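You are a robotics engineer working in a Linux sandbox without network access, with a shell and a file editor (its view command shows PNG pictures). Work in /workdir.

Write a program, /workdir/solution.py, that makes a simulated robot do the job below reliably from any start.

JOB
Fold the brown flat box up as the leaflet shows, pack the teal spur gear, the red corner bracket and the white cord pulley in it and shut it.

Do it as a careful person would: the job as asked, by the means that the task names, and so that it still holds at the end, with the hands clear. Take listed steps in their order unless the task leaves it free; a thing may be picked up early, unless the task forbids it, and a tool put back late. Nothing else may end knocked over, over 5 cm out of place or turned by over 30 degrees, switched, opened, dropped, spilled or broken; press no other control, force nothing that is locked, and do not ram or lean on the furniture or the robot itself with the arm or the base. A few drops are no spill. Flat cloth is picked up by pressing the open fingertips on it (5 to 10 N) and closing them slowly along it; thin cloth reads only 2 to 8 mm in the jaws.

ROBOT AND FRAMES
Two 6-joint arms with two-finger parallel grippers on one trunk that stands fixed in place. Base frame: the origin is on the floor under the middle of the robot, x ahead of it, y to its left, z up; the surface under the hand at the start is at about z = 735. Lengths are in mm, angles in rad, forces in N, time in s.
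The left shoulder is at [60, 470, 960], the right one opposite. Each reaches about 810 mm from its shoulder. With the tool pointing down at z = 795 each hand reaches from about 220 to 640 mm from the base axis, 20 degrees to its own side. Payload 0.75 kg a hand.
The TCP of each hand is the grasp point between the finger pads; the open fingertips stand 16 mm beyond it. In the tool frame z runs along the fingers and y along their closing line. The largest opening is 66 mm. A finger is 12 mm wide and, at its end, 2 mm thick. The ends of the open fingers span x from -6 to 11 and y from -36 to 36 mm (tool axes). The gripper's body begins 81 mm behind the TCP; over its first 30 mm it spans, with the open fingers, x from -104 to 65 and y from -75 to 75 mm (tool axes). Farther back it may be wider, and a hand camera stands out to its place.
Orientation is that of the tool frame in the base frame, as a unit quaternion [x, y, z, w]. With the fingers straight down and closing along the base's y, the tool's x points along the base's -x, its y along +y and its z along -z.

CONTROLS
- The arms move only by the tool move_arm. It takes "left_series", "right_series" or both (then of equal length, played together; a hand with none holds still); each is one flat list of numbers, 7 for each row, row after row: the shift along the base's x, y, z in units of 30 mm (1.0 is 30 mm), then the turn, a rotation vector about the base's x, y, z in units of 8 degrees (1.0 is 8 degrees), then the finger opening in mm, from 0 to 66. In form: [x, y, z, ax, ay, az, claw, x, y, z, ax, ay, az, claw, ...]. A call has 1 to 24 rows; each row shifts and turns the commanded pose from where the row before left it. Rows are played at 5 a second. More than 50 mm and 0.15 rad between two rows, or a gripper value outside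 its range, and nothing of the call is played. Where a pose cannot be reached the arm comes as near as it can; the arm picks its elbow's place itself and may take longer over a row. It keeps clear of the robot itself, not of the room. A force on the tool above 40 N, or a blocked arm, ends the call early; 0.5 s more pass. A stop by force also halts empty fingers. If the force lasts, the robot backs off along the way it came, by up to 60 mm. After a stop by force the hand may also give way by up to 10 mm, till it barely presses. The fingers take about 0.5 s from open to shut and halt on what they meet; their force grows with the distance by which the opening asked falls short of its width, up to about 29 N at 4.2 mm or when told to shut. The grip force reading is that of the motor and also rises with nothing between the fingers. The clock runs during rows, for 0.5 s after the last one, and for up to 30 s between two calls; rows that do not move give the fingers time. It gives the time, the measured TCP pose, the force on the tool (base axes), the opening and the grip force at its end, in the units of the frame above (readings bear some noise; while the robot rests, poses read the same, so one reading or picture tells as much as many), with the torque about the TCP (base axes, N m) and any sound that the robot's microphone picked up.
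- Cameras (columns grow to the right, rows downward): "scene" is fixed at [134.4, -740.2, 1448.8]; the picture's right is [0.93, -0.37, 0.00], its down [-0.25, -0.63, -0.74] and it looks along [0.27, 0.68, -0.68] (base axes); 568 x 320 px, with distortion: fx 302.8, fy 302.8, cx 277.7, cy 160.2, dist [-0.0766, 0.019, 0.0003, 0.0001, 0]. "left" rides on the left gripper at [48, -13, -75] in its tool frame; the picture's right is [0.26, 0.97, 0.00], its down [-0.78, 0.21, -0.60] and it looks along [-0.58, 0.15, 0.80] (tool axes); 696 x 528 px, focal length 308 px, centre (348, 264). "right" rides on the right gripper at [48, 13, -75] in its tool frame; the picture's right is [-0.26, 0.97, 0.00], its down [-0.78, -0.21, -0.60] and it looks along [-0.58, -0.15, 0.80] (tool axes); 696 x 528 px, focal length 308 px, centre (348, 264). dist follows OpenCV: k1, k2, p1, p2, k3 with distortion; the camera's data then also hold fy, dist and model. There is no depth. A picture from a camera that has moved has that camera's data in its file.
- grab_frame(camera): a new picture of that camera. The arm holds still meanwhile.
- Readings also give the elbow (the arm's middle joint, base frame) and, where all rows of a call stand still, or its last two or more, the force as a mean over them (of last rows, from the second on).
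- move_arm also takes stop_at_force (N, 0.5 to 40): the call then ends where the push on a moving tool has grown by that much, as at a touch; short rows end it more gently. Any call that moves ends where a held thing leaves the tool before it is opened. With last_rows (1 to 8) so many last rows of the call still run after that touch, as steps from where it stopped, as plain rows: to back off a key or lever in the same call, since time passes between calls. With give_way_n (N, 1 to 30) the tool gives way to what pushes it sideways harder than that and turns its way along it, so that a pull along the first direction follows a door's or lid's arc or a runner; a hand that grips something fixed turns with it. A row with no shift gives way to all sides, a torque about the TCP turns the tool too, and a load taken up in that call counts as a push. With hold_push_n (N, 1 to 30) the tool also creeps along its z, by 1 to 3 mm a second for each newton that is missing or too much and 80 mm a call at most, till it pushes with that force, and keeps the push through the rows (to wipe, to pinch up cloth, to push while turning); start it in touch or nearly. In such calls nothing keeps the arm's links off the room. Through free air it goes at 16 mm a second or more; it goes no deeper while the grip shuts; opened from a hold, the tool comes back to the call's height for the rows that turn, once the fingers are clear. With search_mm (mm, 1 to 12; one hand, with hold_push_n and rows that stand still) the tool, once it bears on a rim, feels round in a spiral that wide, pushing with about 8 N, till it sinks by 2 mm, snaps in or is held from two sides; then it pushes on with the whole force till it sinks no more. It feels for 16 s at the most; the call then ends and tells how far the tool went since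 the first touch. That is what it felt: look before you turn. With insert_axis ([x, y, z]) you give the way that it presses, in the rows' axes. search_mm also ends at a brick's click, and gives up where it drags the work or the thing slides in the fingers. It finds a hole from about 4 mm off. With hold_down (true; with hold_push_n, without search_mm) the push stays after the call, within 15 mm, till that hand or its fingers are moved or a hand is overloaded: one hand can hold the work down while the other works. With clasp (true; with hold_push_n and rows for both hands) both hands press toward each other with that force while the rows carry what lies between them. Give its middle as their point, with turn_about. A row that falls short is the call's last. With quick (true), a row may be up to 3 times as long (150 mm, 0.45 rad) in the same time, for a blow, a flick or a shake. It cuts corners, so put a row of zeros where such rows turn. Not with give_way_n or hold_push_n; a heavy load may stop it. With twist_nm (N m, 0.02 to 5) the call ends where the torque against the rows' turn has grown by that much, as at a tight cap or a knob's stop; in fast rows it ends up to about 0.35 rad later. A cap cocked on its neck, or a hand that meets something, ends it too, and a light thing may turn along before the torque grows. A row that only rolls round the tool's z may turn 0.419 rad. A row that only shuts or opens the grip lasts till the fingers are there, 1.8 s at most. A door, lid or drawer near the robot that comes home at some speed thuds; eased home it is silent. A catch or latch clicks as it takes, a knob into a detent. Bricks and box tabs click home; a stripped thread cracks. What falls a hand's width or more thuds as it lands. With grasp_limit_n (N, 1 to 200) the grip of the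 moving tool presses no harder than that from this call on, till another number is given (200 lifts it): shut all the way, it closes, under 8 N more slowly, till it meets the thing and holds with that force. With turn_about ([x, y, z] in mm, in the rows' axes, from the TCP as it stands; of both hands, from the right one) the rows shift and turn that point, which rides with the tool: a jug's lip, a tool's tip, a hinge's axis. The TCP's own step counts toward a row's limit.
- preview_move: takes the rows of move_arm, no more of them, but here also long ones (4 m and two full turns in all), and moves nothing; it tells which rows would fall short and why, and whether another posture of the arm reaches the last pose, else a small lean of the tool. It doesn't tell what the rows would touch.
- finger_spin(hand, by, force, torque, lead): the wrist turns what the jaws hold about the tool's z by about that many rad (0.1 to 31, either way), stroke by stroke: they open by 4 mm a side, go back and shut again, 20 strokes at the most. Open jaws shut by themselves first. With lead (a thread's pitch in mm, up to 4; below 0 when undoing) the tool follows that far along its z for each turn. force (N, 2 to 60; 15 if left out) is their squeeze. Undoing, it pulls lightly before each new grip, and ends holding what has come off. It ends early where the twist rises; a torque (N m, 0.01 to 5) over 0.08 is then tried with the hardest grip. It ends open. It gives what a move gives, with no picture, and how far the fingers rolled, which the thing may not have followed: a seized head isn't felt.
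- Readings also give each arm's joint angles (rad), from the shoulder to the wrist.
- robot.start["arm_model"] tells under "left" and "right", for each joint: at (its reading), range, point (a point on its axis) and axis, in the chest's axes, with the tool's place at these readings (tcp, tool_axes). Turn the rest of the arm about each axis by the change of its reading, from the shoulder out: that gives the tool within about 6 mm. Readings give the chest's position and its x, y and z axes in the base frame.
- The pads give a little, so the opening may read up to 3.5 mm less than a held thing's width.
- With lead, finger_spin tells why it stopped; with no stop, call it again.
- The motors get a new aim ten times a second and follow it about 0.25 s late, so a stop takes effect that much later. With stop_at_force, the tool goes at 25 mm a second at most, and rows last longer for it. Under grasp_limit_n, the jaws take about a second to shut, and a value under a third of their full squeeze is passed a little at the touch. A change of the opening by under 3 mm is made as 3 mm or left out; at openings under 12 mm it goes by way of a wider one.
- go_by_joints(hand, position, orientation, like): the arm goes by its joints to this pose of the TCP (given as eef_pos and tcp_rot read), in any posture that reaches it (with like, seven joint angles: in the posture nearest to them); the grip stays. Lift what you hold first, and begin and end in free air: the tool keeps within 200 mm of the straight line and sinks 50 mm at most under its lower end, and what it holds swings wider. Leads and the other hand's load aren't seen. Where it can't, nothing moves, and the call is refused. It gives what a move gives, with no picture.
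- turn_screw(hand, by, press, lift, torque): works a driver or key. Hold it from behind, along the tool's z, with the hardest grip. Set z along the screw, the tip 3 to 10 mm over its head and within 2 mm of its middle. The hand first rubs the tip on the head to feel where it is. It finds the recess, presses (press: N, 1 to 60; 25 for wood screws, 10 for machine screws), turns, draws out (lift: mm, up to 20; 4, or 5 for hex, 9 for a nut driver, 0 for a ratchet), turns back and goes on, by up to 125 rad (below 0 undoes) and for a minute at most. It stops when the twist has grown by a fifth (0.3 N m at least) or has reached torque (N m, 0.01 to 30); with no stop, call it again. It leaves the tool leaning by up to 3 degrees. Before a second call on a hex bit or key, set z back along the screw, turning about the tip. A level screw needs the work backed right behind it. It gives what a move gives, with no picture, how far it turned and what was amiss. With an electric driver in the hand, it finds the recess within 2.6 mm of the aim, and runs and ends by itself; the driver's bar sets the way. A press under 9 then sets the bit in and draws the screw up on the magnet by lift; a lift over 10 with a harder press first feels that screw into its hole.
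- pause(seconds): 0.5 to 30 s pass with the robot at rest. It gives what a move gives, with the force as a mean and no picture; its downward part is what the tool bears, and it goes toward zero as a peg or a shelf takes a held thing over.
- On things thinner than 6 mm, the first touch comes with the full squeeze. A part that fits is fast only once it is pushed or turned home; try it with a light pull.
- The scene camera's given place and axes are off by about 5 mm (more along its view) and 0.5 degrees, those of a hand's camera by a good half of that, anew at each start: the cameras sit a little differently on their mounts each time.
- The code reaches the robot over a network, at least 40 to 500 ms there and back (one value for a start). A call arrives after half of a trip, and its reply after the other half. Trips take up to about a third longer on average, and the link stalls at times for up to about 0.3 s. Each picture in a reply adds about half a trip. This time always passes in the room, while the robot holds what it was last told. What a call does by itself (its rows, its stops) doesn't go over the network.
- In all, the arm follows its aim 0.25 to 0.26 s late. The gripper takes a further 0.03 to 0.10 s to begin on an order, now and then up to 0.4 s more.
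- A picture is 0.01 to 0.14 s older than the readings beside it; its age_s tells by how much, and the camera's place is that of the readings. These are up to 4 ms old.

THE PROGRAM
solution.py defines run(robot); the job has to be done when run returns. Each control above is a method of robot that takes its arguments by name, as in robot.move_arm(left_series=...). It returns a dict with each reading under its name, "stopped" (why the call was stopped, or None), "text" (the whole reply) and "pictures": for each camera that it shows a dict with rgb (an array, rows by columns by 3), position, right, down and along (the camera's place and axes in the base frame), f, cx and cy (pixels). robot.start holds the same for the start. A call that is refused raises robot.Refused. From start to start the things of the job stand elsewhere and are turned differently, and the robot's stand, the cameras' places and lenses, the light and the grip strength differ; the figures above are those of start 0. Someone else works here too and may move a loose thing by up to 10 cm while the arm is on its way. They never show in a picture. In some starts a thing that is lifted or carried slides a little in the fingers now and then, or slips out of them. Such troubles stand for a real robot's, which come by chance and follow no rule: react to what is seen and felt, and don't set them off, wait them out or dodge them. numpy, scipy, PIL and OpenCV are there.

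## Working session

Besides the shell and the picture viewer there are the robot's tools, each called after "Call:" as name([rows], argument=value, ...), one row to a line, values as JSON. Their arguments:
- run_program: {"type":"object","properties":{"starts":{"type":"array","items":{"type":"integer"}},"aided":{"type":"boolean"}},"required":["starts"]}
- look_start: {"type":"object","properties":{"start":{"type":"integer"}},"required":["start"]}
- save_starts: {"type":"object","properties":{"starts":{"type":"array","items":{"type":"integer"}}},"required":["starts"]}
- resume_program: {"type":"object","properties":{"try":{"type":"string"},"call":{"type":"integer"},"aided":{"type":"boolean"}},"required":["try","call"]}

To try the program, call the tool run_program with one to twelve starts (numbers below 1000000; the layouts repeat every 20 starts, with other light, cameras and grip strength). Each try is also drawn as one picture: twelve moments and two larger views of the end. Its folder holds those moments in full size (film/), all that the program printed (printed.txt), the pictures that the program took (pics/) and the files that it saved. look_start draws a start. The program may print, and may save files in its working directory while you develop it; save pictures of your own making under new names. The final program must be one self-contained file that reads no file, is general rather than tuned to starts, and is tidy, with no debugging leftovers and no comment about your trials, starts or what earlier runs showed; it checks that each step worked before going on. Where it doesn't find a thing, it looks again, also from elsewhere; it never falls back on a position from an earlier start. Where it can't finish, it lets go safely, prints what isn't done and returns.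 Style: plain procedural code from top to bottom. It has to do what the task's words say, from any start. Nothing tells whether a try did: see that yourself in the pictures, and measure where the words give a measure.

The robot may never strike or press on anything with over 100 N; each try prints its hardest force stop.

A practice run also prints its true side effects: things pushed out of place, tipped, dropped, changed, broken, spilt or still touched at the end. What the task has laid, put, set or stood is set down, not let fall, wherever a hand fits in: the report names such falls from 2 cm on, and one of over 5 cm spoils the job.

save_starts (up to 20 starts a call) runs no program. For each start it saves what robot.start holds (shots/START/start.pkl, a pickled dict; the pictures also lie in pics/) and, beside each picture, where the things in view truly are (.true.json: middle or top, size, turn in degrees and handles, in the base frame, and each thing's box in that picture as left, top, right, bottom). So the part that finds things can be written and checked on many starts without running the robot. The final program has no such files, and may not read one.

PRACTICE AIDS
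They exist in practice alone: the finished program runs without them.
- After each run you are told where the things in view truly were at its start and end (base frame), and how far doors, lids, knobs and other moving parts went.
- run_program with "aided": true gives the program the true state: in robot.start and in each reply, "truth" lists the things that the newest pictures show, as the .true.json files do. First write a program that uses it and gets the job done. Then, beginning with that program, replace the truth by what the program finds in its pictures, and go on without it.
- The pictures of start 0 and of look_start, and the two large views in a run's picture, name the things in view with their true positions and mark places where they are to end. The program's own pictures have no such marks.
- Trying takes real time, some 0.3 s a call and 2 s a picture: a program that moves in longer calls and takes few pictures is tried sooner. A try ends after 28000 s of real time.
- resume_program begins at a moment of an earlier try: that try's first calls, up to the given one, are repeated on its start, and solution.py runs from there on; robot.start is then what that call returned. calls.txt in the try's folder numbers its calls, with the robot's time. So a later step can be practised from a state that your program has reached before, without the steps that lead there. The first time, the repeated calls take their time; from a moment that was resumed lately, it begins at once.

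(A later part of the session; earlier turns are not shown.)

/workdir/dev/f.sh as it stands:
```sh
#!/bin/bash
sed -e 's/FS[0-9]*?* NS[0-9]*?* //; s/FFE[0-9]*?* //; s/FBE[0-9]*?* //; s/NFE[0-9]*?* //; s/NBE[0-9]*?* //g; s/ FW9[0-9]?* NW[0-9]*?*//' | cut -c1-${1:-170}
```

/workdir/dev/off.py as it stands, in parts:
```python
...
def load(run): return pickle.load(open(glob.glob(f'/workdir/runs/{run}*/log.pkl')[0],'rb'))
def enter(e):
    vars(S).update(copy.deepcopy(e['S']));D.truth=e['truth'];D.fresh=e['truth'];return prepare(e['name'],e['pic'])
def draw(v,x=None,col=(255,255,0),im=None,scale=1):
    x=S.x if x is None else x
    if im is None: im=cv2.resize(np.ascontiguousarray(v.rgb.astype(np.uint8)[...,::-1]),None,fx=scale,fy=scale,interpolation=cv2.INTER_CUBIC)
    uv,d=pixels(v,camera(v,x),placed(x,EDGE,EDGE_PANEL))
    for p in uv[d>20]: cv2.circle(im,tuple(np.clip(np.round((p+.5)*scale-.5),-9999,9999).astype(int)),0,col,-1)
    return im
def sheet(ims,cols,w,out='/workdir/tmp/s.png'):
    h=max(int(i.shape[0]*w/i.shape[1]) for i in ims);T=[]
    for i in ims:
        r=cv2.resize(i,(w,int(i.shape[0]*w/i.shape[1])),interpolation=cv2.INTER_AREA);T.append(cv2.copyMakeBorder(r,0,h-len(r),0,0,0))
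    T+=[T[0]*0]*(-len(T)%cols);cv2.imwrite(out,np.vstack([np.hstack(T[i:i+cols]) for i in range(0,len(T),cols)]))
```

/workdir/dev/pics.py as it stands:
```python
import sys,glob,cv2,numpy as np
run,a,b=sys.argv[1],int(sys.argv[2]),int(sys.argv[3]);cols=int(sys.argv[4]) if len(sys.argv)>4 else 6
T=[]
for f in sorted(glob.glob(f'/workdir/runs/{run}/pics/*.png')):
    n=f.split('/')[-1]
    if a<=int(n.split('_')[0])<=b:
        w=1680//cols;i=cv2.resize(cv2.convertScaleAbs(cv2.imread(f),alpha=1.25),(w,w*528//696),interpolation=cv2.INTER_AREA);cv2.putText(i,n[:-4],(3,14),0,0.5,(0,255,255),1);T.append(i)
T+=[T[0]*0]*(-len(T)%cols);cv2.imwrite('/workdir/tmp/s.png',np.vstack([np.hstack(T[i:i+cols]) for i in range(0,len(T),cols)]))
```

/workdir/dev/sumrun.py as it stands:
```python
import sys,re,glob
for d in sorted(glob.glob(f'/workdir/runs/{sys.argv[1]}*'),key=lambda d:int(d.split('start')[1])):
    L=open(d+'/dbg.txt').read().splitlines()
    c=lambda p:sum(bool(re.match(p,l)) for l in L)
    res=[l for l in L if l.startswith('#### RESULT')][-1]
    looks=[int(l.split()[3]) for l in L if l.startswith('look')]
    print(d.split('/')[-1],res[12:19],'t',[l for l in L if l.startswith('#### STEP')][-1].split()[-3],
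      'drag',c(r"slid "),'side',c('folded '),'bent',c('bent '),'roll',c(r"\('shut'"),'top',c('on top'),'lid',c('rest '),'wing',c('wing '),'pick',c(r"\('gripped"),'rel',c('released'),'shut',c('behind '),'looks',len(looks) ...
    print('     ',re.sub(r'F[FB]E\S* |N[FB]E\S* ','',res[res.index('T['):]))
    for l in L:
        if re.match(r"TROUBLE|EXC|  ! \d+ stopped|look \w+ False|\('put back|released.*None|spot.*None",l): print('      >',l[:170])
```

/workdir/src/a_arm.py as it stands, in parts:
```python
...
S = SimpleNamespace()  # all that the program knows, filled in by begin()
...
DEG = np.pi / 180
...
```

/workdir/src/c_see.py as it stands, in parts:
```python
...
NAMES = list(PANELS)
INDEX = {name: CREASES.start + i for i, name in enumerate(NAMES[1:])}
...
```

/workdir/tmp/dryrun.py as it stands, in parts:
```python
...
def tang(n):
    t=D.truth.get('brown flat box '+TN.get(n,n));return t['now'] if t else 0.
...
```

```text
truly, at the start (base frame, mm): brown flat box middle [497.0, -9.0, 736.0], turned -174.0 degrees; teal spur gear middle [295.0, -21.0, 743.0], turned -14.0 degrees; brown flat box inside top [497.0, -10.0, 738.0], turned -174.0 degrees; red corner bracket middle [291.0, 161.0, 743.0], turned -66.0 degrees; white cord pulley middle [663.0, 177.0, 743.0], turned -174.0 degrees; brown flat box right side middle [380.0, -22.0, 736.0], turned to 0.0 degrees (shut 90.0, open 0.0); brown flat box right back ear middle [392.0, -133.0, 736.0], turned to 0.0 degrees (shut 90.0, open 0.0); brown flat box right front ear middle [367.0, 90.0, 736.0], turned to -0.0 degrees (shut 90.0, open 0.0); brown flat box inner wall middle [478.0, 163.0, 736.0], turned to -0.0 degrees (shut 90.0, open 0.0); brown flat box wall top middle [481.0, 134.0, 736.0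], turned to -0.0 degrees (shut 90.0, open 0.0); brown flat box right lid wing middle [415.0, -244.0, 736.0], turned to 0.0 degrees (shut 90.0, open 0.0); brown flat box back wall middle [509.0, -121.0, 736.0], turned to -0.0 degrees (shut 90.0, open 0.0); brown flat box front wall middle [485.0, 104.0, 736.0], turned to -0.0 degrees (shut 90.0, open 0.0); brown flat box lid middle [521.0, -229.0, 736.0], turned to 0.0 degrees (shut 90.0, open 0.0); brown flat box left front ear middle [602.0, 116.0, 736.0], turned to -0.0 degrees (shut 90.0, open 0.0); brown flat box left side middle [614.0, 4.0, 736.0], turned to 0.0 degrees (shut 90.0, open 0.0)
truly, at the end (base frame, mm): brown flat box wall top middle [372.0, 83.0, 790.0], turned to 90.5 degrees (shut 90.0, open 0.0); brown flat box front wall middle [372.0, 86.0, 763.0], turned to 89.5 degrees (shut 90.0, open 0.0); brown flat box back wall middle [371.0, -88.0, 763.0], turned to 87.7 degrees (shut 90.0, open 0.0); brown flat box inner wall middle [372.0, 79.0, 763.0], turned to 88.7 degrees (shut 90.0, open 0.0); brown flat box lid flap middle [372.0, 75.0, 763.0], turned to 85.9 degrees (shut 90.0, open 0.0); brown flat box lid middle [372.0, -7.0, 787.0], turned to 93.9 degrees (shut 90.0, open 0.0); brown flat box right side middle [280.0, 0.0, 763.0], turned to 89.5 degrees (shut 90.0, open 0.0); brown flat box right lid wing middle [287.0, -4.0, 767.0], turned to 96.2 degrees (shut 90.0, open 0.0); brown flat box left lid wing middle [456.0, -5.0, 767.0], turned to 96.6 degrees (shut 90.0, open 0.0); brown flat box left side middle [463.0, -1.0, 763.0], turned to 89.5 degrees (shut 90.0, open 0.0)
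truly, parts that move: brown flat box right side turns from 90 (shut) to 0 (open) degrees: 0 at the start, 0 to 146.1 on the way, 89.5 at the end; brown flat box right back ear turns from 90 (shut) to 0 (open) degrees: 0 at the start, -27.3 to 146.9 on the way, 89.5 at the end; brown flat box right front ear turns from 90 (shut) to 0 (open) degrees: -0 at the start, -27.4 to 146.7 on the way, 89.6 at the end; brown flat box inner wall turns from 90 (shut) to 0 (open) degrees: -0 at the start, -0 to 116.6 on the way, 88.7 at the end; brown flat box wall top turns from 90 (shut) to 0 (open) degrees: -0 at the start, -0.1 to 90.7 on the way, 90.5 at the end; brown flat box right lid wing turns from 90 (shut) to 0 (open) degrees: 0 at the start, 0 to 162 on the way, 96.2 at the end; brown flat box back wall turns from 90 (shut) to 0 (open) degrees: -0 at the start, -1.4 to 90.5 on the way, 87.7 at the end; brown flat box front wall turns from 90 (shut) to 0 (open) degrees: -0 at the start, -0.3 to 90.5 on the way, 89.5 at the end

start 123: the program ran to its end; ended at 1251 s after 508 calls; force stops 0; side effects: none; picture: runs/064_start123/film.png
truly, at the start (base frame, mm): brown flat box middle [394.0, -111.0, 736.0], turned -162.0 degrees; teal spur gear middle [310.0, 184.0, 743.0], turned 67.0 degrees; brown flat box inside top [395.0, -113.0, 738.0], turned -162.0 degrees; red corner bracket middle [501.0, 269.0, 743.0], turned -143.0 degrees; white cord pulley middle [514.0, 100.0, 743.0], turned -59.0 degrees; brown flat box right front ear middle [247.0, -41.0, 736.0], turned to -0.0 degrees (shut 90.0, open 0.0); brown flat box right side middle [282.0, -148.0, 736.0], turned to 0.0 degrees (shut 90.0, open 0.0); brown flat box front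 wall middle [359.0, -4.0, 736.0], turned to -0.0 degrees (shut 90.0, open 0.0); brown flat box wall top middle [349.0, 25.0, 736.0], turned to -0.0 degrees (shut 90.0, open 0.0); brown flat box inner wall middle [340.0, 53.0, 736.0], turned to -0.0 degrees (shut 90.0, open 0.0); brown flat box right back ear middle [317.0, -255.0, 736.0], turned to 0.0 degrees (shut 90.0, open 0.0); brown flat box back wall middle [430.0, -219.0, 736.0], turned to -0.0 degrees (shut 90.0, open 0.0); brown flat box left front ear middle [471.0, 33.0, 736.0], turned to -0.0 degrees (shut 90.0, open 0.0); brown flat box left side middle [507.0, -74.0, 736.0], turned to 0.0 degrees (shut 90.0, open 0.0); brown flat box left back ear middle [542.0, -181.0, 736.0], turned to 0.0 degrees (shut 90.0, open 0.0); brown flat box right lid wing middle [362.0, -358.0, 736.0], turned to 0.0 degrees (shut 90.0, open 0.0)
truly, at the end (base frame, mm): brown flat box wall top middle [369.0, 82.0, 790.0], turned to 88.3 degrees (shut 90.0, open 0.0); brown flat box back wall middle [368.0, -89.0, 763.0], turned to 87.7 degrees (shut 90.0, open 0.0); brown flat box front wall middle [369.0, 85.0, 763.0], turned to 89.5 degrees (shut 90.0, open 0.0); brown flat box inner wall middle [369.0, 78.0, 764.0], turned to 90.9 degrees (shut 90.0, open 0.0); brown flat box lid flap middle [369.0, 74.0, 764.0], turned to 86.4 degrees (shut 90.0, open 0.0); brown flat box right lid wing middle [283.0, -5.0, 767.0], turned to 93.3 degrees (shut 90.0, open 0.0); brown flat box lid middle [369.0, -8.0, 788.0], turned to 93.4 degrees (shut 90.0, open 0.0); brown flat box right side middle [277.0, -1.0, 763.0], turned to 89.5 degrees (shut 90.0, open 0.0); brown flat box left lid wing middle [454.0, -6.0, 767.0], turned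 to 94.9 degrees (shut 90.0, open 0.0); brown flat box left side middle [460.0, -2.0, 763.0], turned to 89.5 degrees (shut 90.0, open 0.0)
truly, parts that move: brown flat box right front ear turns from 90 (shut) to 0 (open) degrees: -0 at the start, -27.9 to 146.8 on the way, 89.6 at the end; brown flat box right side turns from 90 (shut) to 0 (open) degrees: 0 at the start, 0 to 146.9 on the way, 89.5 at the end; brown flat box front wall turns from 90 (shut) to 0 (open) degrees: -0 at the start, -0.8 to 90.5 on the way, 89.5 at the end; brown flat box wall top turns from 90 (shut) to 0 (open) degrees: -0 at the start, -0.1 to 88.7 on the way, 88.3 at the end; brown flat box inner wall turns from 90 (shut) to 0 (open) degrees: -0 at the start, -0 to 121.7 on the way, 90.9 at the end; brown flat box right back ear turns from 90 (shut) to 0 (open) degrees: 0 at the start, -27.9 to 147.1 on the way, 89.5 at the end; brown flat box back wall turns from 90 (shut) to 0 (open) degrees: -0 at the start, -1.7 to 90.5 on the way, 87.7 at the end; brown flat box left front ear turns from 90 (shut) to 0 (open) degrees: -0 at the start, -34.3 to 148 on the way, 89.6 at the end

start 106: the program ran to its end; ended at 1334 s after 497 calls; force stops 0; side effects: none; picture: runs/064_start106/film.png
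truly, at the start (base frame, mm): brown flat box middle [468.0, -201.0, 736.0], turned 179.0 degrees; teal spur gear middle [446.0, 144.0, 743.0], turned -86.0 degrees; brown flat box inside top [468.0, -203.0, 738.0], turned 179.0 degrees; red corner bracket middle [332.0, 23.0, 743.0], turned 152.0 degrees; white cord pulley middle [577.0, 158.0, 743.0], turned 102.0 degrees; brown flat box right side middle [350.0, -198.0, 736.0], turned to 0.0 degrees (shut 90.0, open 0.0); brown flat box right back ear middle [347.0, -311.0, 736.0], turned to 0.0 degrees (shut 90.0, open 0.0); brown flat box right front ear middle [353.0, -86.0, 736.0], turned to -0.0 degrees (shut 90.0, open 0.0); brown flat box back wall middle [465.0, -314.0, 736.0], turned to -0.0 degrees (shut 90.0, open 0.0); brown flat box front wall middle [471.0, -88.0, 736.0], turned to -0.0 degrees (shut 90.0, open 0.0); brown flat box wall top middle [472.0, -58.0, 736.0], turned to -0.0 degrees (shut 90.0, open 0.0); brown flat box left side middle [586.0, -204.0, 736.0], turned to 0.0 degrees (shut 90.0, open 0.0); brown flat box inner wall middle [472.0, -29.0, 736.0], turned to -0.0 degrees (shut 90.0, open 0.0); brown flat box left back ear middle [583.0, -317.0, 736.0], turned to 0.0 degrees (shut 90.0, open 0.0); brown flat box left front ear middle [589.0, -92.0, 736.0], turned to -0.0 degrees (shut 90.0, open 0.0); brown flat box right lid wing middle [355.0, -423.0, 736.0], turned to 0.0 degrees (shut 90.0, open 0.0)
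truly, at the end (base frame, mm): brown flat box wall top middle [372.0, 85.0, 790.0], turned to 87.8 degrees (shut 90.0, open 0.0); brown flat box front wall middle [372.0, 88.0, 763.0], turned to 89.5 degrees (shut 90.0, open 0.0); brown flat box right back ear middle [306.0, -81.0, 763.0], turned to 89.5 degrees (shut 90.0, open 0.0); brown flat box inner wall middle [372.0, 81.0, 764.0], turned to 91.4 degrees (shut 90.0, open 0.0); brown flat box lid flap middle [371.0, 76.0, 766.0], turned to 87.0 degrees (shut 90.0, open 0.0); brown flat box back wall middle [368.0, -86.0, 763.0], turned to 87.7 degrees (shut 90.0, open 0.0); brown flat box right side middle [278.0, 3.0, 763.0], turned to 89.3 degrees (shut 90.0, open 0.0); brown flat box right lid wing middle [285.0, -1.0, 768.0], turned to 96.8 degrees (shut 90.0, open 0.0); brown flat box lid middle [370.0, -6.0, 789.0], turned to 92.8 degrees (shut 90.0, open 0.0); brown flat box left lid wing middle [454.0, -4.0, 768.0], turned to 96.7 degrees (shut 90.0, open 0.0); brown flat box left side middle [462.0, -1.0, 763.0], turned to 89.3 degrees (shut 90.0, open 0.0)
truly, parts that move: brown flat box right side turns from 90 (shut) to 0 (open) degrees: 0 at the start, 0 to 147.1 on the way, 89.3 at the end; brown flat box right back ear turns from 90 (shut) to 0 (open) degrees: 0 at the start, -28.5 to 147.2 on the way, 89.5 at the end; brown flat box right front ear turns from 90 (shut) to 0 (open) degrees: -0 at the start, -28.5 to 146.8 on the way, 89.6 at the end; brown flat box back wall turns from 90 (shut) to 0 (open) degrees: -0 at the start, -1.8 to 90.5 on the way, 87.7 at the end; brown flat box front wall turns from 90 (shut) to 0 (open) degrees: -0 at the start, -1.3 to 90.5 on the way, 89.5 at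 the end; brown flat box wall top turns from 90 (shut) to 0 (open) degrees: -0 at the start, -0.1 to 88.3 on the way, 87.8 at the end; brown flat box left side turns from 90 (shut) to 0 (open) degrees: 0 at the start, 0 to 152 on the way, 89.3 at the end; brown flat box inner wall turns from 90 (shut) to 0 (open) degrees: -0 at the start, -0 to 124.4 on the way, 91.4 at the end
```

```bash
cd /workdir; sed -i 's/|  ! \\d+ stopped|/|  ! \\d+ stopped(?!.*held thing)|/' dev/sumrun.py; python3 dev/sumrun.py 064; awk '/STEP 6/,0' runs/064_start37/dbg.txt | grep -v "^CL\|lag miss\|take over" | dev/f.sh 190 | head -70
```

```text
064_start37 7 False t 832.0 drag 4 side 2 bent 5 roll 1 top 1 lid 1 wing 1 pick 3 rel 3 shut 0 looks 21 min 71 scan 0
      T[374,-14,-1 FS89? NS89? FW90 WT91 IW89 BW30 L10 FW73 FL-10]
      > TROUBLE fold_wing ('near wing',) the near wing is not between the fingers T[371,-25,-1 FS89 NS89 FFE90? FBE87 NFE90 NBE87 FW90 WT91 IW89 BW28 L10? FW73? FL-10]
      > TROUBLE fold_wing ('near wing',) the near wing is not between the fingers T[372,-24,-1 FS89 NS89 FFE90 FBE87 NFE90 NBE87 FW90 WT91 IW89 BW29 L10? FW73? FL-10?]
      > TROUBLE fold_wing ('near wing',) the near wing is not between the fingers T[373,-20,-1 FS89 NS89 FFE90 FBE87 NFE90? NBE86 FW90 WT91 IW89 BW29 L10? FW73? FL-10]
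      > TROUBLE fold_wing ('near wing',) the near wing is not between the fingers T[374,-17,-1 FS89 NS89 FFE90 FBE87 NFE90? NBE86 FW90 WT91 IW89 BW30 L10? FW73? FL-10]
064_start104 9 True  t 1183.3 drag 4 side 2 bent 7 roll 1 top 1 lid 1 wing 2 pick 6 rel 6 shut 1 looks 24 min 68 scan 0
      T[376,-5,-1 FS90? NS90? FW90 WT89 IW91 BW88 L93 FW97? NW98 FL86]
064_start106 9 True  t 1256.5 drag 4 side 2 bent 7 roll 1 top 1 lid 1 wing 2 pick 5 rel 5 shut 1 looks 24 min 74 scan 1
      T[370,1,-1 FS89? NS89 FW90 WT88 IW91 BW88 L93? FW97? NW97 FL87]
064_start110 9 True  t 1089.8 drag 4 side 2 bent 7 roll 1 top 1 lid 1 wing 2 pick 3 rel 3 shut 1 looks 24 min 65 scan 0
      T[368,-13,0 FS90? NS90 FW90 WT93 IW86 BW88 L94 FW96? NW96 FL86]
064_start112 9 True  t 1165.2 drag 3 side 2 bent 7 roll 1 top 1 lid 1 wing 2 pick 4 rel 4 shut 1 looks 24 min 49 scan 0
      T[376,-12,-1 FS89? NS89 FW90 WT86 IW93 BW88 L93 FW96? NW93 FL86]
      > look right False 49 E[377.7,-22.6,-1.3 FS86 NS85 FFE84 FBE87 NFE84 NBE87 FW89 WT90 IW90 BW38 L15 FW93 NW98 FL57] T[374,-23,-1 FS89? NS89? FFE90? FBE87 NFE90 NBE86 FW90 WT
064_start113 9 True  t 1187.2 drag 4 side 2 bent 7 roll 1 top 1 lid 1 wing 2 pick 5 rel 5 shut 1 looks 24 min 64 scan 1
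      T[374,-9,-1 FS90? NS90? FW90 WT87 IW92 BW88 L94 FW97? NW95 FL86]
064_start121 9 True  t 1113.9 drag 4 side 2 bent 7 roll 1 top 1 lid 1 wing 2 pick 3 rel 3 shut 1 looks 24 min 70 scan 0
      T[369,1,-1 FS90? NS90 FW90 WT89 IW90 BW88 L94 FW96? NW96 FL86]
064_start123 9 True  t 1177.5 drag 5 side 2 bent 7 roll 1 top 1 lid 1 wing 2 pick 5 rel 5 shut 1 looks 25 min 73 scan 1
      T[369,-1,0 FS90? NS90? FW90 WT88 IW91 BW88 L93 FW95? NW93 FL86]
064_start128 9 True  t 1215.8 drag 4 side 2 bent 7 roll 1 top 1 lid 1 wing 2 pick 6 rel 6 shut 1 looks 24 min 72 scan 1
      T[372,0,0 FS90? NS90 FW90 WT90 IW89 BW88 L94 FW97? NW96? FL86]
064_start135 9 True  t 1300.8 drag 4 side 2 bent 7 roll 2 top 1 lid 1 wing 2 pick 5 rel 5 shut 1 looks 24 min 72 scan 0
      T[371,-9,-1 FS90? NS90? FW90 WT94 IW85 BW88 L94 FW97? NW98 FL85]
064_start137 9 True  t 1201.9 drag 4 side 2 bent 7 roll 1 top 1 lid 1 wing 2 pick 6 rel 6 shut 1 looks 24 min 71 scan 1
      T[372,-3,-1 FS89? NS89? FW90 WT87 IW92 BW88 L93 FW91? NW91 FL87]
064_start138 9 True  t 1291.9 drag 5 side 2 bent 7 roll 1 top 1 lid 1 wing 2 pick 6 rel 6 shut 1 looks 25 min 78 scan 0
      T[366,2,0 FS89? NS89? FW90 WT87 IW92 BW88 L93 FW98? NW98 FL87]
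#### STEP 6 fold the back wall up t 746.4 real 754
look right True 86 E[365.9,-11.3,-0.5 FW90 WT90 IW90] T[366,-16,-1 FS89 NS89 FFE90? FBE87 NFE90 FW90? WT91 IW88?]
land r -0.1,-318.5,4.3 e 0.1,4.3,0.2 F20 l -1.9,8.5,3.0 e 1.9,1.5,0.6 F23 T[368,-19,-1 FW90 WT91 IW88]
raised r 2.4,-275.7,129.9 e -2.4,2.7,-0.6 F9 l -1.3,8.9,3.0 e 1.3,1.1,0.7 F23 T[368,-18,-1 FW90 WT91 IW88 L36 FL4]
set r 1.9,-321.1,131.2 e -1.9,-1.0,1.6 F7 l -1.4,8.8,3.1 e 1.4,1.2,0.5 F26 T[369,-18,-1 FW90 WT91 IW88 L36?]
under r 0.2,-297.7,37.9 e -0.2,-1.0,3.1 F4 l -1.2,8.7,3.1 e 1.2,1.3,0.6 F25 T[369,-18,-1 FW90 WT91 IW88 L10]
('pinched', 1.8) r 0.8,-284.6,123.9 e -0.8,0.0,2.6 F5 l -1.2,8.6,3.1 e 1.2,1.4,0.5 F25 T[369,-18,-1 FW90 WT91 IW88 L30]
('lid', 39) r 1.9,-242.6,176.0 e -1.9,-1.9,3.0 F7 l -0.9,8.0,3.3 e 0.9,2.0,0.3 F23 T[369,-19,-1 FW90 WT91 IW88 L26 FL-4]
('lid', 56) r 0.5,-186.3,214.8 e -0.5,0.6,2.6 F10 l -1.4,7.5,3.5 e 1.4,2.5,0.2 F23 T[369,-20,-1 FW90 WT91 IW88 BW50 L21 FL-2]
('lid', 90) r 0.7,-49.7,232.0 e -0.7,1.6,4.0 F18 l -1.5,7.6,3.1 e 1.5,2.4,0.6 F21 T[368,-20,-1 FW90 WT91 IW88 BW85 L20 FL-2]
up r 0.6,-48.3,232.1 e -0.6,0.2,3.9 F10 l -1.4,7.6,3.1 e 1.4,2.4,0.6 F22 T[368,-20,-1 FW90 WT91 IW88 BW86 L19 FL-2]
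rest r -17.7,-232.3,235.2 e -1.4,-1.5,2.8 F8 l -1.0,7.1,3.1 e 1.0,2.9,0.6 F21 T[369,-20,-1 FW90 WT91 IW88 BW39 L16?]
look right True 89 E[368.5,-12.7,-0.4 FW90 WT90 IW90 BW38 L16] T[369,-20,-1 FS89? NS89? FFE90? FBE87 NFE90 FW90 WT91 IW88 BW39 L16]
#### RESULT 6 True E[368.5,-12.7,-0.4 FW90 WT90 IW90 BW38 L16] T[369,-20,-1 FS89? NS89? FFE90? FBE87 NFE90 FW90 WT91 IW88 BW39 L16]
== checkpoint s6 call 352
#### STEP 7 fold the wings and the flap in t 832.0 real 845
('pinched', 1.8) r 119.3,-203.2,134.9 e 1.7,-1.3,3.9 F6 T[370,-22,-1 FW90 WT91 IW88 BW39 L16]
over r 70.6,-184.2,152.5 e -5.3,2.7,2.9 F11 T[370,-23,-1 FW90 WT91 IW89 BW48 L4 FW125 FL-23]
bent r 97.4,-200.1,190.3 e -1.7,-0.5,0.7 F7 T[370,-23,-1 FW90 WT91 IW89 BW38 L10? FW73 FL-10]
astride r 79.2,-193.1,145.8 e -2.8,0.2,-1.2 F11 T[370,-23,-1 FW90 WT91 IW89 BW28 L10 FW73 FL-10]
('squeezed', 45.4, 0.1) r 63.3,-186.5,145.3 e 2.4,-5.7,-0.1 F8 T[370,-23,-1 FW90 WT91 IW89 BW28 L10 FW73 FL-10]
('squeezed', 12.6, 0.1) r 56.8,-198.9,139.6 e -1.2,-1.1,-0.1 F10 T[370,-23,-1 FW90 WT91 IW89 BW28 L10 FW73 FL-10]
held r 56.7,-200.0,139.8 e -1.1,0.0,-0.2 F6 T[370,-23,-1 FW90 WT91 IW89 BW28 L10 FW73 FL-10]
wing r 99.2,-269.0,207.0 e -2.5,1.3,0.8 F6 T[370,-24,-1 FW90 WT91 IW89 BW28 L10? FW73? FL-10]
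look right True 73 E[370.0,-15.8,-0.4 FW90 WT90 IW90 BW38 L16 FW98] T[370,-23,-1 FS89? NS89? FFE90? FBE87 NFE90 FW90 WT91 IW89 BW28 L10 FW73 FL-10]
('pinched', 0.0) r -120.1,-205.1,138.1 e -0.9,0.8,0.9 F3 T[371,-25,-1 FW90 WT91 IW89 BW28 L10? FW73? FL-10]
TROUBLE fold_wing ('near wing',) the near wing is not between the fingers T[371,-25,-1 FW90 WT91 IW89 BW28 L10? FW73? FL-10]
look right True 71 E[371.3,-13.8,-0.5 FW90 WT90 IW90 BW38 L16 FW98] T[371,-22,-1 FS89? NS89? FFE90? FBE87 NFE90 FW90 WT91 IW89 BW29 L10 FW73 FL-10]
('pinched', 0.0) r -121.5,-203.8,136.8 e 0.5,-0.4,2.3 F4 T[372,-24,-1 FW90 WT91 IW89 BW29 L10? FW73? FL-10?]
TROUBLE fold_wing ('near wing',) the near wing is not between the fingers T[372,-24,-1 FW90 WT91 IW89 BW29 L10? FW73? FL-10?]
look right True 71 E[372.7,-12.7,-0.7 FW90 WT90 IW90 BW38 L16 FW98] T[373,-20,-1 FS89? NS89? FFE90? FBE87 NFE90 FW90 WT91 IW89 BW29 L10 FW73 FL-10]
('pinched', 0.0) r -121.8,-204.2,137.1 e 0.8,0.1,2.1 F1 T[373,-20,-1 FW90 WT91 IW89 BW29 L10? FW73? FL-10]
TROUBLE fold_wing ('near wing',) the near wing is not between the fingers T[373,-20,-1 FW90 WT91 IW89 BW29 L10? FW73? FL-10]
look right True 72 E[373.1,-9.0,-0.5 FW90 WT90 IW90 BW38 L16 FW97] T[373,-17,-1 FS89? NS89? FFE90? FBE87 NFE90 FW90 WT91 IW89 BW30 L10 FW73 FL-10]
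('pinched', 0.0) r -122.9,-204.5,134.3 e 1.9,0.4,4.8 F2 T[374,-17,-1 FW90 WT91 IW89 BW30 L10? FW73? FL-10]
TROUBLE fold_wing ('near wing',) the near wing is not between the fingers T[374,-17,-1 FW90 WT91 IW89 BW30 L10? FW73? FL-10]
look right True 72 E[374.3,-6.1,-0.4 FW90 WT90 IW90 BW38 L16 FW98] T[374,-14,-1 FS89? NS89? FFE90? FBE87 NFE90 FW90 WT91 IW89 BW30 L10 FW73 FL-10]
#### RESULT 7 False E[374.3,-6.1,-0.4 FW90 WT90 IW90 BW38 L16 FW98] T[374,-14,-1 FS89? NS89? FFE90? FBE87 NFE90 FW90 WT91 IW89 BW30 L10 FW73 FL-10]
== checkpoint s7 call 430
real 1047 calls 430
```

```bash
cd /workdir
for d in runs/064_start* runs/052_start{0,2,4,7,11}; do echo -n "${d#runs/} "; awk '/STEP 7/,/STEP 8/' $d/dbg.txt | grep "^over\|^held" | head -4 | sed 's/.*e \([^ ]*\) \(F[0-9]*\).*IW[0-9?]* /e\1 \2 /; s/?//g; s/]//' | tr '\n' '|'; echo; done; awk '/STEP 7/,0' runs/064_start37/dbg.txt | head -14 | dev/f.sh 200
```

```text
064_start104 e-1.8,0.9,1.2 F9 BW42 L10 FW124 FL-16|e-0.4,1.9,0.7 F3 BW38 L15 FW163 FL-2|e3.1,1.2,2.1 F13 BW38 L15 FW97 NW123 FL-26|e3.9,-2.2,1.4 F8 BW39 L14 FW97 NW164 FL-6|
064_start106 e-3.4,2.3,1.8 F10 BW41 L9 FW125 FL-20|e-1.0,1.6,0.9 F10 BW38 L13 FW164 FL-6|e-0.8,-1.9,-0.5 F5 BW38 L12 FW97 NW124 FL-17|e4.8,-0.1,3.0 F8 BW37 L13 FW97 NW163 FL-4|
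064_start110 e-4.0,3.4,1.4 F11 BW46 L6 FW125 FL-21|e-1.9,2.8,1.3 F5 BW39 L15 FW164 FL-7|e1.9,-1.4,-0.4 F9 BW36 L18 FW97 NW124 FL-20|e3.8,-1.3,0.6 F5 BW38 L14 FW97 NW162 FL-3|
064_start112 e-2.6,0.6,1.1 F9 BW40 L13 FW124 FL-16|e-3.8,2.3,0.2 F9 BW39 L14 FW165 FL-3|e0.9,-0.7,0.6 F8 BW38 L15 FW96 NW124 FL-21|e3.0,-1.1,1.1 F3 BW38 L16 FW96 NW161 FL-4|
064_start113 e-1.6,1.2,1.2 F10 BW40 L10 FW125 FL-17|e-3.2,1.9,-0.5 F8 BW38 L12 FW164 FL-3|e1.2,-0.3,1.0 F10 BW33 L18 FW98 NW124 FL-21|e5.2,-1.8,1.3 F3 BW36 L14 FW98 NW162 FL-4|
064_start121 e-2.2,1.4,1.6 F10 BW43 L8 FW125 FL-14|e-1.8,-0.3,-1.1 F3 BW39 L15 FW162|e2.4,1.0,1.9 F11 BW40 L13 FW96 NW123 FL-24|e3.2,-0.2,1.9 F4 BW37 L17 FW96 NW162 FL-5|
064_start123 e-2.9,0.6,0.8 F9 BW40 L10 FW125 FL-17|e-1.8,1.3,0.5 F5 BW37 L14 FW164 FL-4|e-0.5,-1.7,0.5 F5 BW36 L15 FW96 NW123 FL-19|e2.8,-1.2,0.7 F4 BW38 L14 FW96 NW163 FL-4|
064_start128 e-2.7,2.3,1.1 F11 BW42 L7 FW124 FL-16|e-1.9,1.9,0.2 F8 BW38 L13 FW164 FL-2|e2.1,0.5,1.5 F12 BW38 L12 FW97 NW123 FL-23|e3.4,-2.0,1.1 F2 BW38 L14 FW97 NW162 FL-6|
064_start135 e-2.9,2.2,1.6 F10 BW46 L7 FW125 FL-19|e-2.8,1.2,0.6 F5 BW40 L15 FW164 FL-5|e-0.0,-0.1,0.3 F5 BW39 L14 FW98 NW124 FL-18|e3.6,-1.7,0.3 F6 BW40 L15 FW98 NW164 FL-5|
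064_start137 e-0.6,-0.1,0.0 F11 BW43 L3 FW125 FL-14|e-3.0,1.3,0.3 F6 BW38 L8 FW160|e1.5,0.5,2.0 F11 BW39 L8 FW92 NW123 FL-25|e3.7,-2.6,1.8 F5 BW39 L8 FW92 NW160 FL-6|
064_start138 e-2.3,1.4,1.2 F10 BW45 L8 FW124 FL-18|e-0.2,1.8,1.9 F3 BW39 L14 FW165 FL-5|e3.3,0.8,1.2 F11 BW42 L11 FW98 NW124 FL-28|e2.2,-1.5,1.1 F5 BW40 L15 FW98 NW164 FL-8|
064_start37 e-5.3,2.7,2.9 F11 BW48 L4 FW125 FL-23|e-1.1,0.0,-0.2 F6 BW28 L10 FW73 FL-10|
052_start0 e-3.2,2.1,1.4 F12 BW44 L8 FW125 FL-19|e-2.6,2.0,-0.7 F8 BW40 L14 FW164 FL-5|e-1.7,-1.2,-0.4 F5 BW37 L15 FW98 NW124 FL-16|e2.9,-0.5,1.5 F7 BW40 L13 FW98 NW164 FL-4|
052_start2 e-3.5,1.4,1.3 F10 BW41 L11 FW125 FL-22|e-1.5,1.4,1.0 F10 BW38 L14 FW164 FL-6|e2.5,-1.0,0.6 F8 BW36 L16 FW97 NW123 FL-21|e4.7,-1.5,2.6 F4 BW37 L15 FW97 NW165 FL-4|
052_start4 e-2.5,1.2,0.9 F10 BW43 L10 FW124 FL-15|e-0.7,2.2,1.7 F4 BW38 L16 FW164 FL-2|e0.0,0.1,0.1 F7 BW40 L14 FW98 NW124 FL-18|e4.5,-1.8,0.7 F5 BW41 L14 FW98 NW163 FL-4|
052_start7 e-4.2,3.4,1.0 F12 BW44 L6 FW124 FL-15|e0.1,2.4,1.3 F3 BW37 L13 FW165 FL-2|e1.2,-0.8,0.0 F10 BW40 L10 FW99 NW123 FL-21|e2.4,-0.2,2.0 F9 BW38 L13 FW99 NW164 FL-4|
052_start11 e-2.4,0.8,0.5 F9 BW41 L13 FW125 FL-16|e-3.8,3.3,-0.0 F8 BW40 L14 FW165 FL-3|e1.4,0.0,0.8 F10 BW39 L15 FW96 NW124 FL-24|e2.3,-0.8,2.6 F2 BW39 L16 FW96 NW164 FL-6|
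#### STEP 7 fold the wings and the flap in t 832.0 real 845
('pinched', 1.8) r 119.3,-203.2,134.9 e 1.7,-1.3,3.9 F6 T[370,-22,-1 FW90 WT91 IW88 BW39 L16]
over r 70.6,-184.2,152.5 e -5.3,2.7,2.9 F11 T[370,-23,-1 FW90 WT91 IW89 BW48 L4 FW125 FL-23]
bent r 97.4,-200.1,190.3 e -1.7,-0.5,0.7 F7 T[370,-23,-1 FW90 WT91 IW89 BW38 L10? FW73 FL-10]
CL far wing
astride r 79.2,-193.1,145.8 e -2.8,0.2,-1.2 F11 T[370,-23,-1 FW90 WT91 IW89 BW28 L10 FW73 FL-10]
('squeezed', 45.4, 0.1) r 63.3,-186.5,145.3 e 2.4,-5.7,-0.1 F8 T[370,-23,-1 FW90 WT91 IW89 BW28 L10 FW73 FL-10]
('squeezed', 12.6, 0.1) r 56.8,-198.9,139.6 e -1.2,-1.1,-0.1 F10 T[370,-23,-1 FW90 WT91 IW89 BW28 L10 FW73 FL-10]
held r 56.7,-200.0,139.8 e -1.1,0.0,-0.2 F6 T[370,-23,-1 FW90 WT91 IW89 BW28 L10 FW73 FL-10]
wing r 99.2,-269.0,207.0 e -2.5,1.3,0.8 F6 T[370,-24,-1 FW90 WT91 IW89 BW28 L10? FW73? FL-10]
CL far wing
look right True 73 E[370.0,-15.8,-0.4 FW90 WT90 IW90 BW38 L16 FW98] T[370,-23,-1 FS89? NS89? FFE90? FBE87 NFE90 FW90 WT91 IW89 BW28 L10 FW73 FL-10]
  lag miss left 5.4,0.1,3.5 -0.3,-0.3,0.3
  lag miss right -4.2,1.2,1.5 -0.2,0.2,0.5
```

```bash
cd /workdir; cat > tmp/m3.py <<'EOF'
exec(open('dev/off.py').read())
L=pickle.load(open('runs/064_start37/log.pkl','rb'))
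ims=[]
for e in L[-6:-3]:
    v=enter(e);im=draw(v,im=np.clip(v.rgb*1.5,0,255).astype(np.uint8)[...,::-1].copy())
    x=S.x.copy()
    for n in NAMES[1:]: x[INDEX[n]]=tang(n)*DEG
    ims.append(draw(v,x,(0,0,255),im)[:400,100:640])
sheet(ims,3,540)
EOF
python3 tmp/m3.py
```

```text
(no output)
```

View /workdir/tmp/s.png

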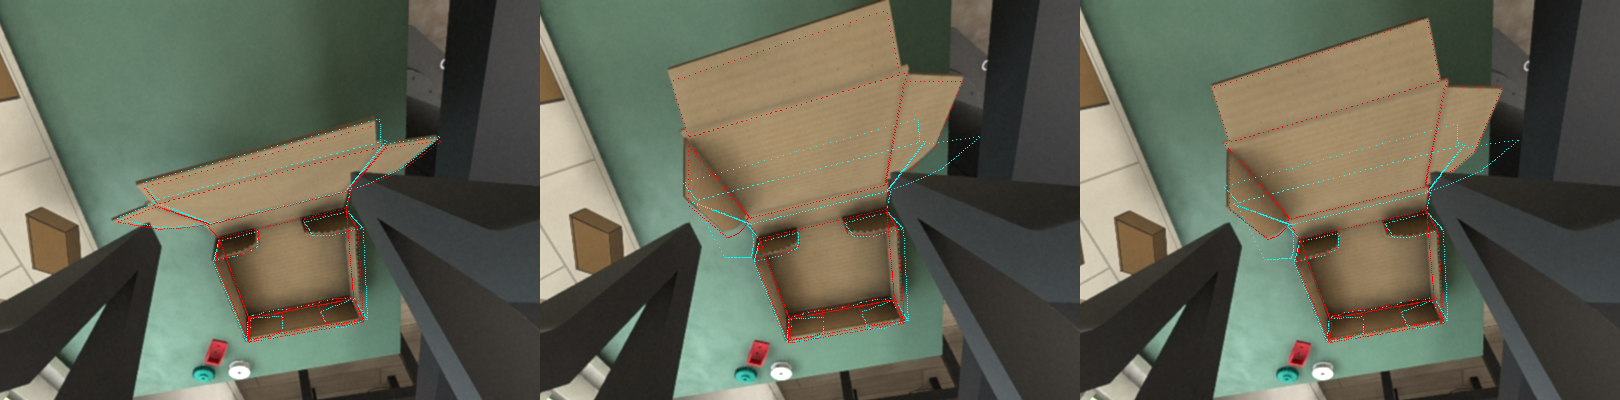

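```bash
cd /workdir && ls && wc -l src/* && cat src/z_run.py && cat src/g_lid.py
```

```text
__pycache__
dev
dry.sh
mk.sh
pics
runs
shots
solution.py
src
start0
tmp
  131 src/a_arm.py
  112 src/b_move.py
  335 src/c_see.py
   62 src/d_cal.py
  329 src/e_fold.py
  141 src/f_steps.py
   76 src/g_lid.py
   71 src/h_shut.py
  265 src/i_parts.py
  161 src/z_run.py
 1683 total


# ---------------------------------------------------------------- the job

ENDS_POSE = np.array([362, -15, 0.0])  # where both hands reach the front wall and the lid
BESIDE_SIDES = [(-172, -90), (172, -90), (172, 90), (-172, 90)]  # where fingers land on the mat, box frame
BEFORE_FRONT = [(-15, 190), (62, 190), (62, 230), (-15, 230)]
TRIES = 4


def find_box():
    """Find the flat blank and calibrate both arms on it.  Failing that, begin anew with the hands' cameras too."""
    for tries in range(TRIES):
        reset_estimate()
        move(free=True, left=parked('left'), right=parked('right'))
        views = [snap('scene')]
        for hand in HANDS[::-1][:tries]:
            go_to(hand, view_of(hand, np.array([420, -100, TABLE]), tool(45 * MIRROR[hand]), 400))
            views.append(snap(hand))
            withdraw(hand)
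        S.x[BOX] = find_blank(views)[1:]
        if fit(views[0]) < 0.7:
            doubt(BOX, [20, 20, 4 * DEG])
        if calibrate('right') and calibrate('left'):
            return True
    return False


def place_for_sides():
    survey()
    edge = np.percentile(S.cells[S.mat & (abs(S.cells[..., 1] - 50) < 150)][:, 0], 1)
    pose = np.array([np.clip(edge + 156, 400, 425), -90, -10 * DEG])
    say('edge', edge)
    cleared = clear_away(swept(S.x[BOX], pose, BESIDE_SIDES), swept(pose, ENDS_POSE, BEFORE_FRONT))
    withdraw('left')
    return cleared and bring_box(pose, 'right')


def sides_up():
    for name in ('far side', 'near side'):
        for _ in range(TRIES):
            if angle(name) < 78:
                attempt(fold_side, name)
                look('right', name)
    return min(angle('far side'), angle('near side')) >= 78


def place_for_ends():
    zone = swept(S.x[BOX], ENDS_POSE, BEFORE_FRONT)
    survey()
    cleared = clear_away(zone, zone)
    withdraw('left')
    return cleared and bring_box(ENDS_POSE, 'left')


def put_back():
    """Take the half-folded box by a side and slide it back to its place."""
    x = -91.5 if at(-91.5, 0, 0)[0] > 245 else 91.5
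    go_to('left', aim(at(x, 45, 80), box_tool(-90, 20, -90), 44))
    move(step=12, left=aim(at(x, 25, 30), box_tool(-90, 20, -90), 44))
    move(wait=2, left=aim(*S.aim['left'][:2], 0))
    if 0.6 < S.reply['left_opening'] < 6:
        S.x[BOX] = ENDS_POSE
        doubt(BOX, [10, 10, 5 * DEG])
        move(step=8, left=aim(at(x, 25, 30), box_tool(-90, 20, -90), 0))
    rep(('put back', S.reply['left_opening']), 'left')
    move(wait=2, left=aim(*S.aim['left'][:2], 30))
    move(step=12, left=aim(at(x, 45, 80), box_tool(-90, 20, -90), 30))
    clear_report('put back')


def inspect(hand, *creases, y=0):
    """Look at these creases, and put the open box back if it has strayed from where both hands reach its ends."""
    look(hand, *creases, y=y)
    dx, dy, turn = S.x[BOX] - ENDS_POSE
    if not (-10 < dx < 32 and abs(dy) < 35 and abs(turn) < 12 * DEG) and angle('back wall') + angle('lid') < 120:
        attempt(put_back)
        look(hand, y=y)


def ears_in():
    for end, hand, y in (('front', 'left', 60), ('back', 'right', -60)):
        ears = [f'far {end} ear', f'near {end} ear']
        for tries in range(TRIES + 1):
            inspect(hand, *ears, y=y)
            standing_out = [name for name in ears if angle(name) < 70]
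            if not standing_out:
                break
            if tries == TRIES:
                return False
            attempt(fold_ears, standing_out)
    return True


def front_wall_in():
    inspect('left', y=60)
    for _ in range(TRIES):
        if angle('front wall') < 80 or angle('wall top') < 72:
            attempt(roll_front_wall)
            inspect('left', 'front wall', y=40)
    return angle('front wall') >= 80 and angle('wall top') >= 72


def lid_up():
    inspect('right', y=-150)
    for _ in range(TRIES):
        if angle('back wall') < 25:
            attempt(raise_lid)
            inspect('right', 'back wall', y=-130)
    return angle('back wall') >= 25


def wings_and_flap_in():
    for name, least in (('far wing', 85), ('near wing', 85), ('flap', 40)):
        for _ in range(TRIES):
            if angle(name) < least:
                attempt(*((fold_flap,) if name == 'flap' else (fold_wing, name)))
                inspect('right', name, y=-130)
        if angle(name) < least:
            return False
    return True


def parts_in():
    for _ in range(TRIES):
        for name in PARTS:
            if name not in S.parts or not inside(S.parts[name].place):
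                inspect('left', y=20)
                attempt(pack, name)
        go_to('left', view_of('left', at(0, -10, 0), box_tool(-90), 250))
        view = snap('left')
        withdraw('left')
        S.parts = {name: see_part(view, name) for name in PARTS if see_part(view, name)}
        say('packed', parts_report(), state())
        if sum(inside(part.place) for part in S.parts.values()) == len(PARTS):
            return True
    return False


def lid_shut():
    inspect('left', y=20)
    for _ in range(TRIES):
        attempt(press_lid if angle('back wall') + angle('lid') > 150 else shut_lid)
        inspect('left', 'back wall')
        if angle('back wall') + angle('lid') > 175:
            return True
    return False


STEPS = (
    ('find the flat box', find_box),
    ('lay it where both hands reach its sides', place_for_sides),
    ('fold the sides up', sides_up),
    ('lay it where both hands reach its ends', place_for_ends),
    ('fold the ears in', ears_in),
    ('fold the front wall up and roll the inner wall in', front_wall_in),
    ('fold the back wall up', lid_up),
    ('fold the wings and the flap in', wings_and_flap_in),
    ('pack the parts', parts_in),
    ('shut the lid', lid_shut),
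)


def lid_frame(wall, lid, flap=0.0, name='lid'):
    return frame_with(name, {'back wall': wall, 'lid': lid, 'flap': flap})


def on_flap(wall, lid, flap=0.0, pull=0.0):
    """The aim of a hand that pinches the flap and pulls on it, with the three creases bent so far."""
    turn, shift = lid_frame(wall, lid, flap, 'flap')
    return aim(turn @ [0, -325, 0] + shift, turn @ astride(65, 1), 0, pull * turn @ [0, -1, 0.3])


def raise_lid():
    hold('left', 0, 10, box_tool(0, 20, -90), 15)
    back = -box_axes()[:, 1]
    raise_edge('right', 'left', at(0, -139.9, HALF_CARD), back, 207.1, box_tool(0, 5, 90), 5, 37)
    rep('set', 'right', 'left')
    R = on_flap(12, 26)[1]
    move(right=[by_finger(at(0, y, z), R, back, OPEN) for y, z in ((-375, 90), (-375, 15), (-319, 15))])
    rep('under', 'right', 'left')
    move(step=12, right=[by_finger(on_flap(w, 7 + 1.6 * w)[0], R, back, OPEN) for w in range(0, 13, 3)])
    move(wait=2, right=on_flap(12, 26))
    rep(('pinched', S.reply['right_opening']), 'right', 'left')
    if S.reply['right_opening'] < 0.6:
        raise RuntimeError('the flap is not between the fingers')
    for part in (range(15, 40, 3), range(40, 60, 4), range(60, 91, 5)):
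        work('right', 'left', [on_flap(w, np.interp(w, (12, 35), (26, 12)), 0, 3.5) for w in part], step=12)
        rep(('lid', part[-1]), 'right', 'left')
    S.reply = S.robot.pause(seconds=6)
    rep('up', 'right', 'left')
    work('right', 'left', [on_flap(w, 10, 0, (w - 50) / 12) for w in range(85, 49, -5)])
    place, R = S.aim['right'][:2]
    move(wait=1, right=aim(place, R, OPEN))
    move(right=aim(place - 45 * R[:, 2], R, OPEN))
    expect('back wall', 38, 4)
    expect('lid', 16, 3)
    rep('rest', 'right', 'left')
    clear_report('raise lid')


def round_wing(name, R, degrees, back=0.0, above=0.0):
    """The aim of a hand that has a wing, folded so far, and the lid between its fingers."""
    m, half = PANELS[name][1][0], (90 - degrees / 2) * DEG
    turn, shift = panel_frames(S.x)['lid']
    middle = np.array([-m * np.cos(half), 0, np.sin(half)])
    place = turn @ ([86 * m, -267 - above, 0] + middle * (38 * np.cos(half) - 7 - back)) + shift
    force = turn @ middle * np.interp(degrees, (76, 100, 125, 150), (0, 2.5, 2, 0)) * (back == 0)
    return aim(place, riding(name, 90 + degrees / 2, (0, 0), R)[1], min(OPEN, 76 * np.sin(half) + 3 + back), force)


def fold_wing(name):
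    """Crease a wing by a pinch, then squeeze it against the lid so that it stays at over a right angle."""
    point = (121 * PANELS[name][1][0], -269)
    hold('left', 0, -45, box_tool(0, 26, -90))
    if angle(name) < 60:
        bend('right', name, point, 90, 74, OPEN, 250)
    R = handy('right', name, 150, point, 90)
    go_to('right', round_wing(name, R, 74, 35, 95), 250)
    move(right=round_wing(name, R, 74, 35))
    move(step=10, right=round_wing(name, R, 74))
    rep('astride', 'right')
    for part in (range(80, 120, 8), range(120, 166, 9)):
        work('right', 'left', [round_wing(name, R, a) for a in part], step=8)
        rep(('squeezed', S.reply['right_opening'], S.reply['right_grip_force']), 'right')
    S.reply = S.robot.pause(seconds=7)
    rep('held', 'right')
    work('right', 'left', [round_wing(name, R, a, 2) for a in range(150, 89, -15)], step=8)
    move(right=[round_wing(name, R, 90, 35), round_wing(name, R, 90, 35, 95)])
    expect(name, 98, 4)
    rep('wing', 'right')
    clear_report(name)


def fold_flap():
    hold('left', 0, -45, box_tool(0, 26, -90))
    bend('right', 'flap', (0, -328), 72, 57, OPEN, 250)
```

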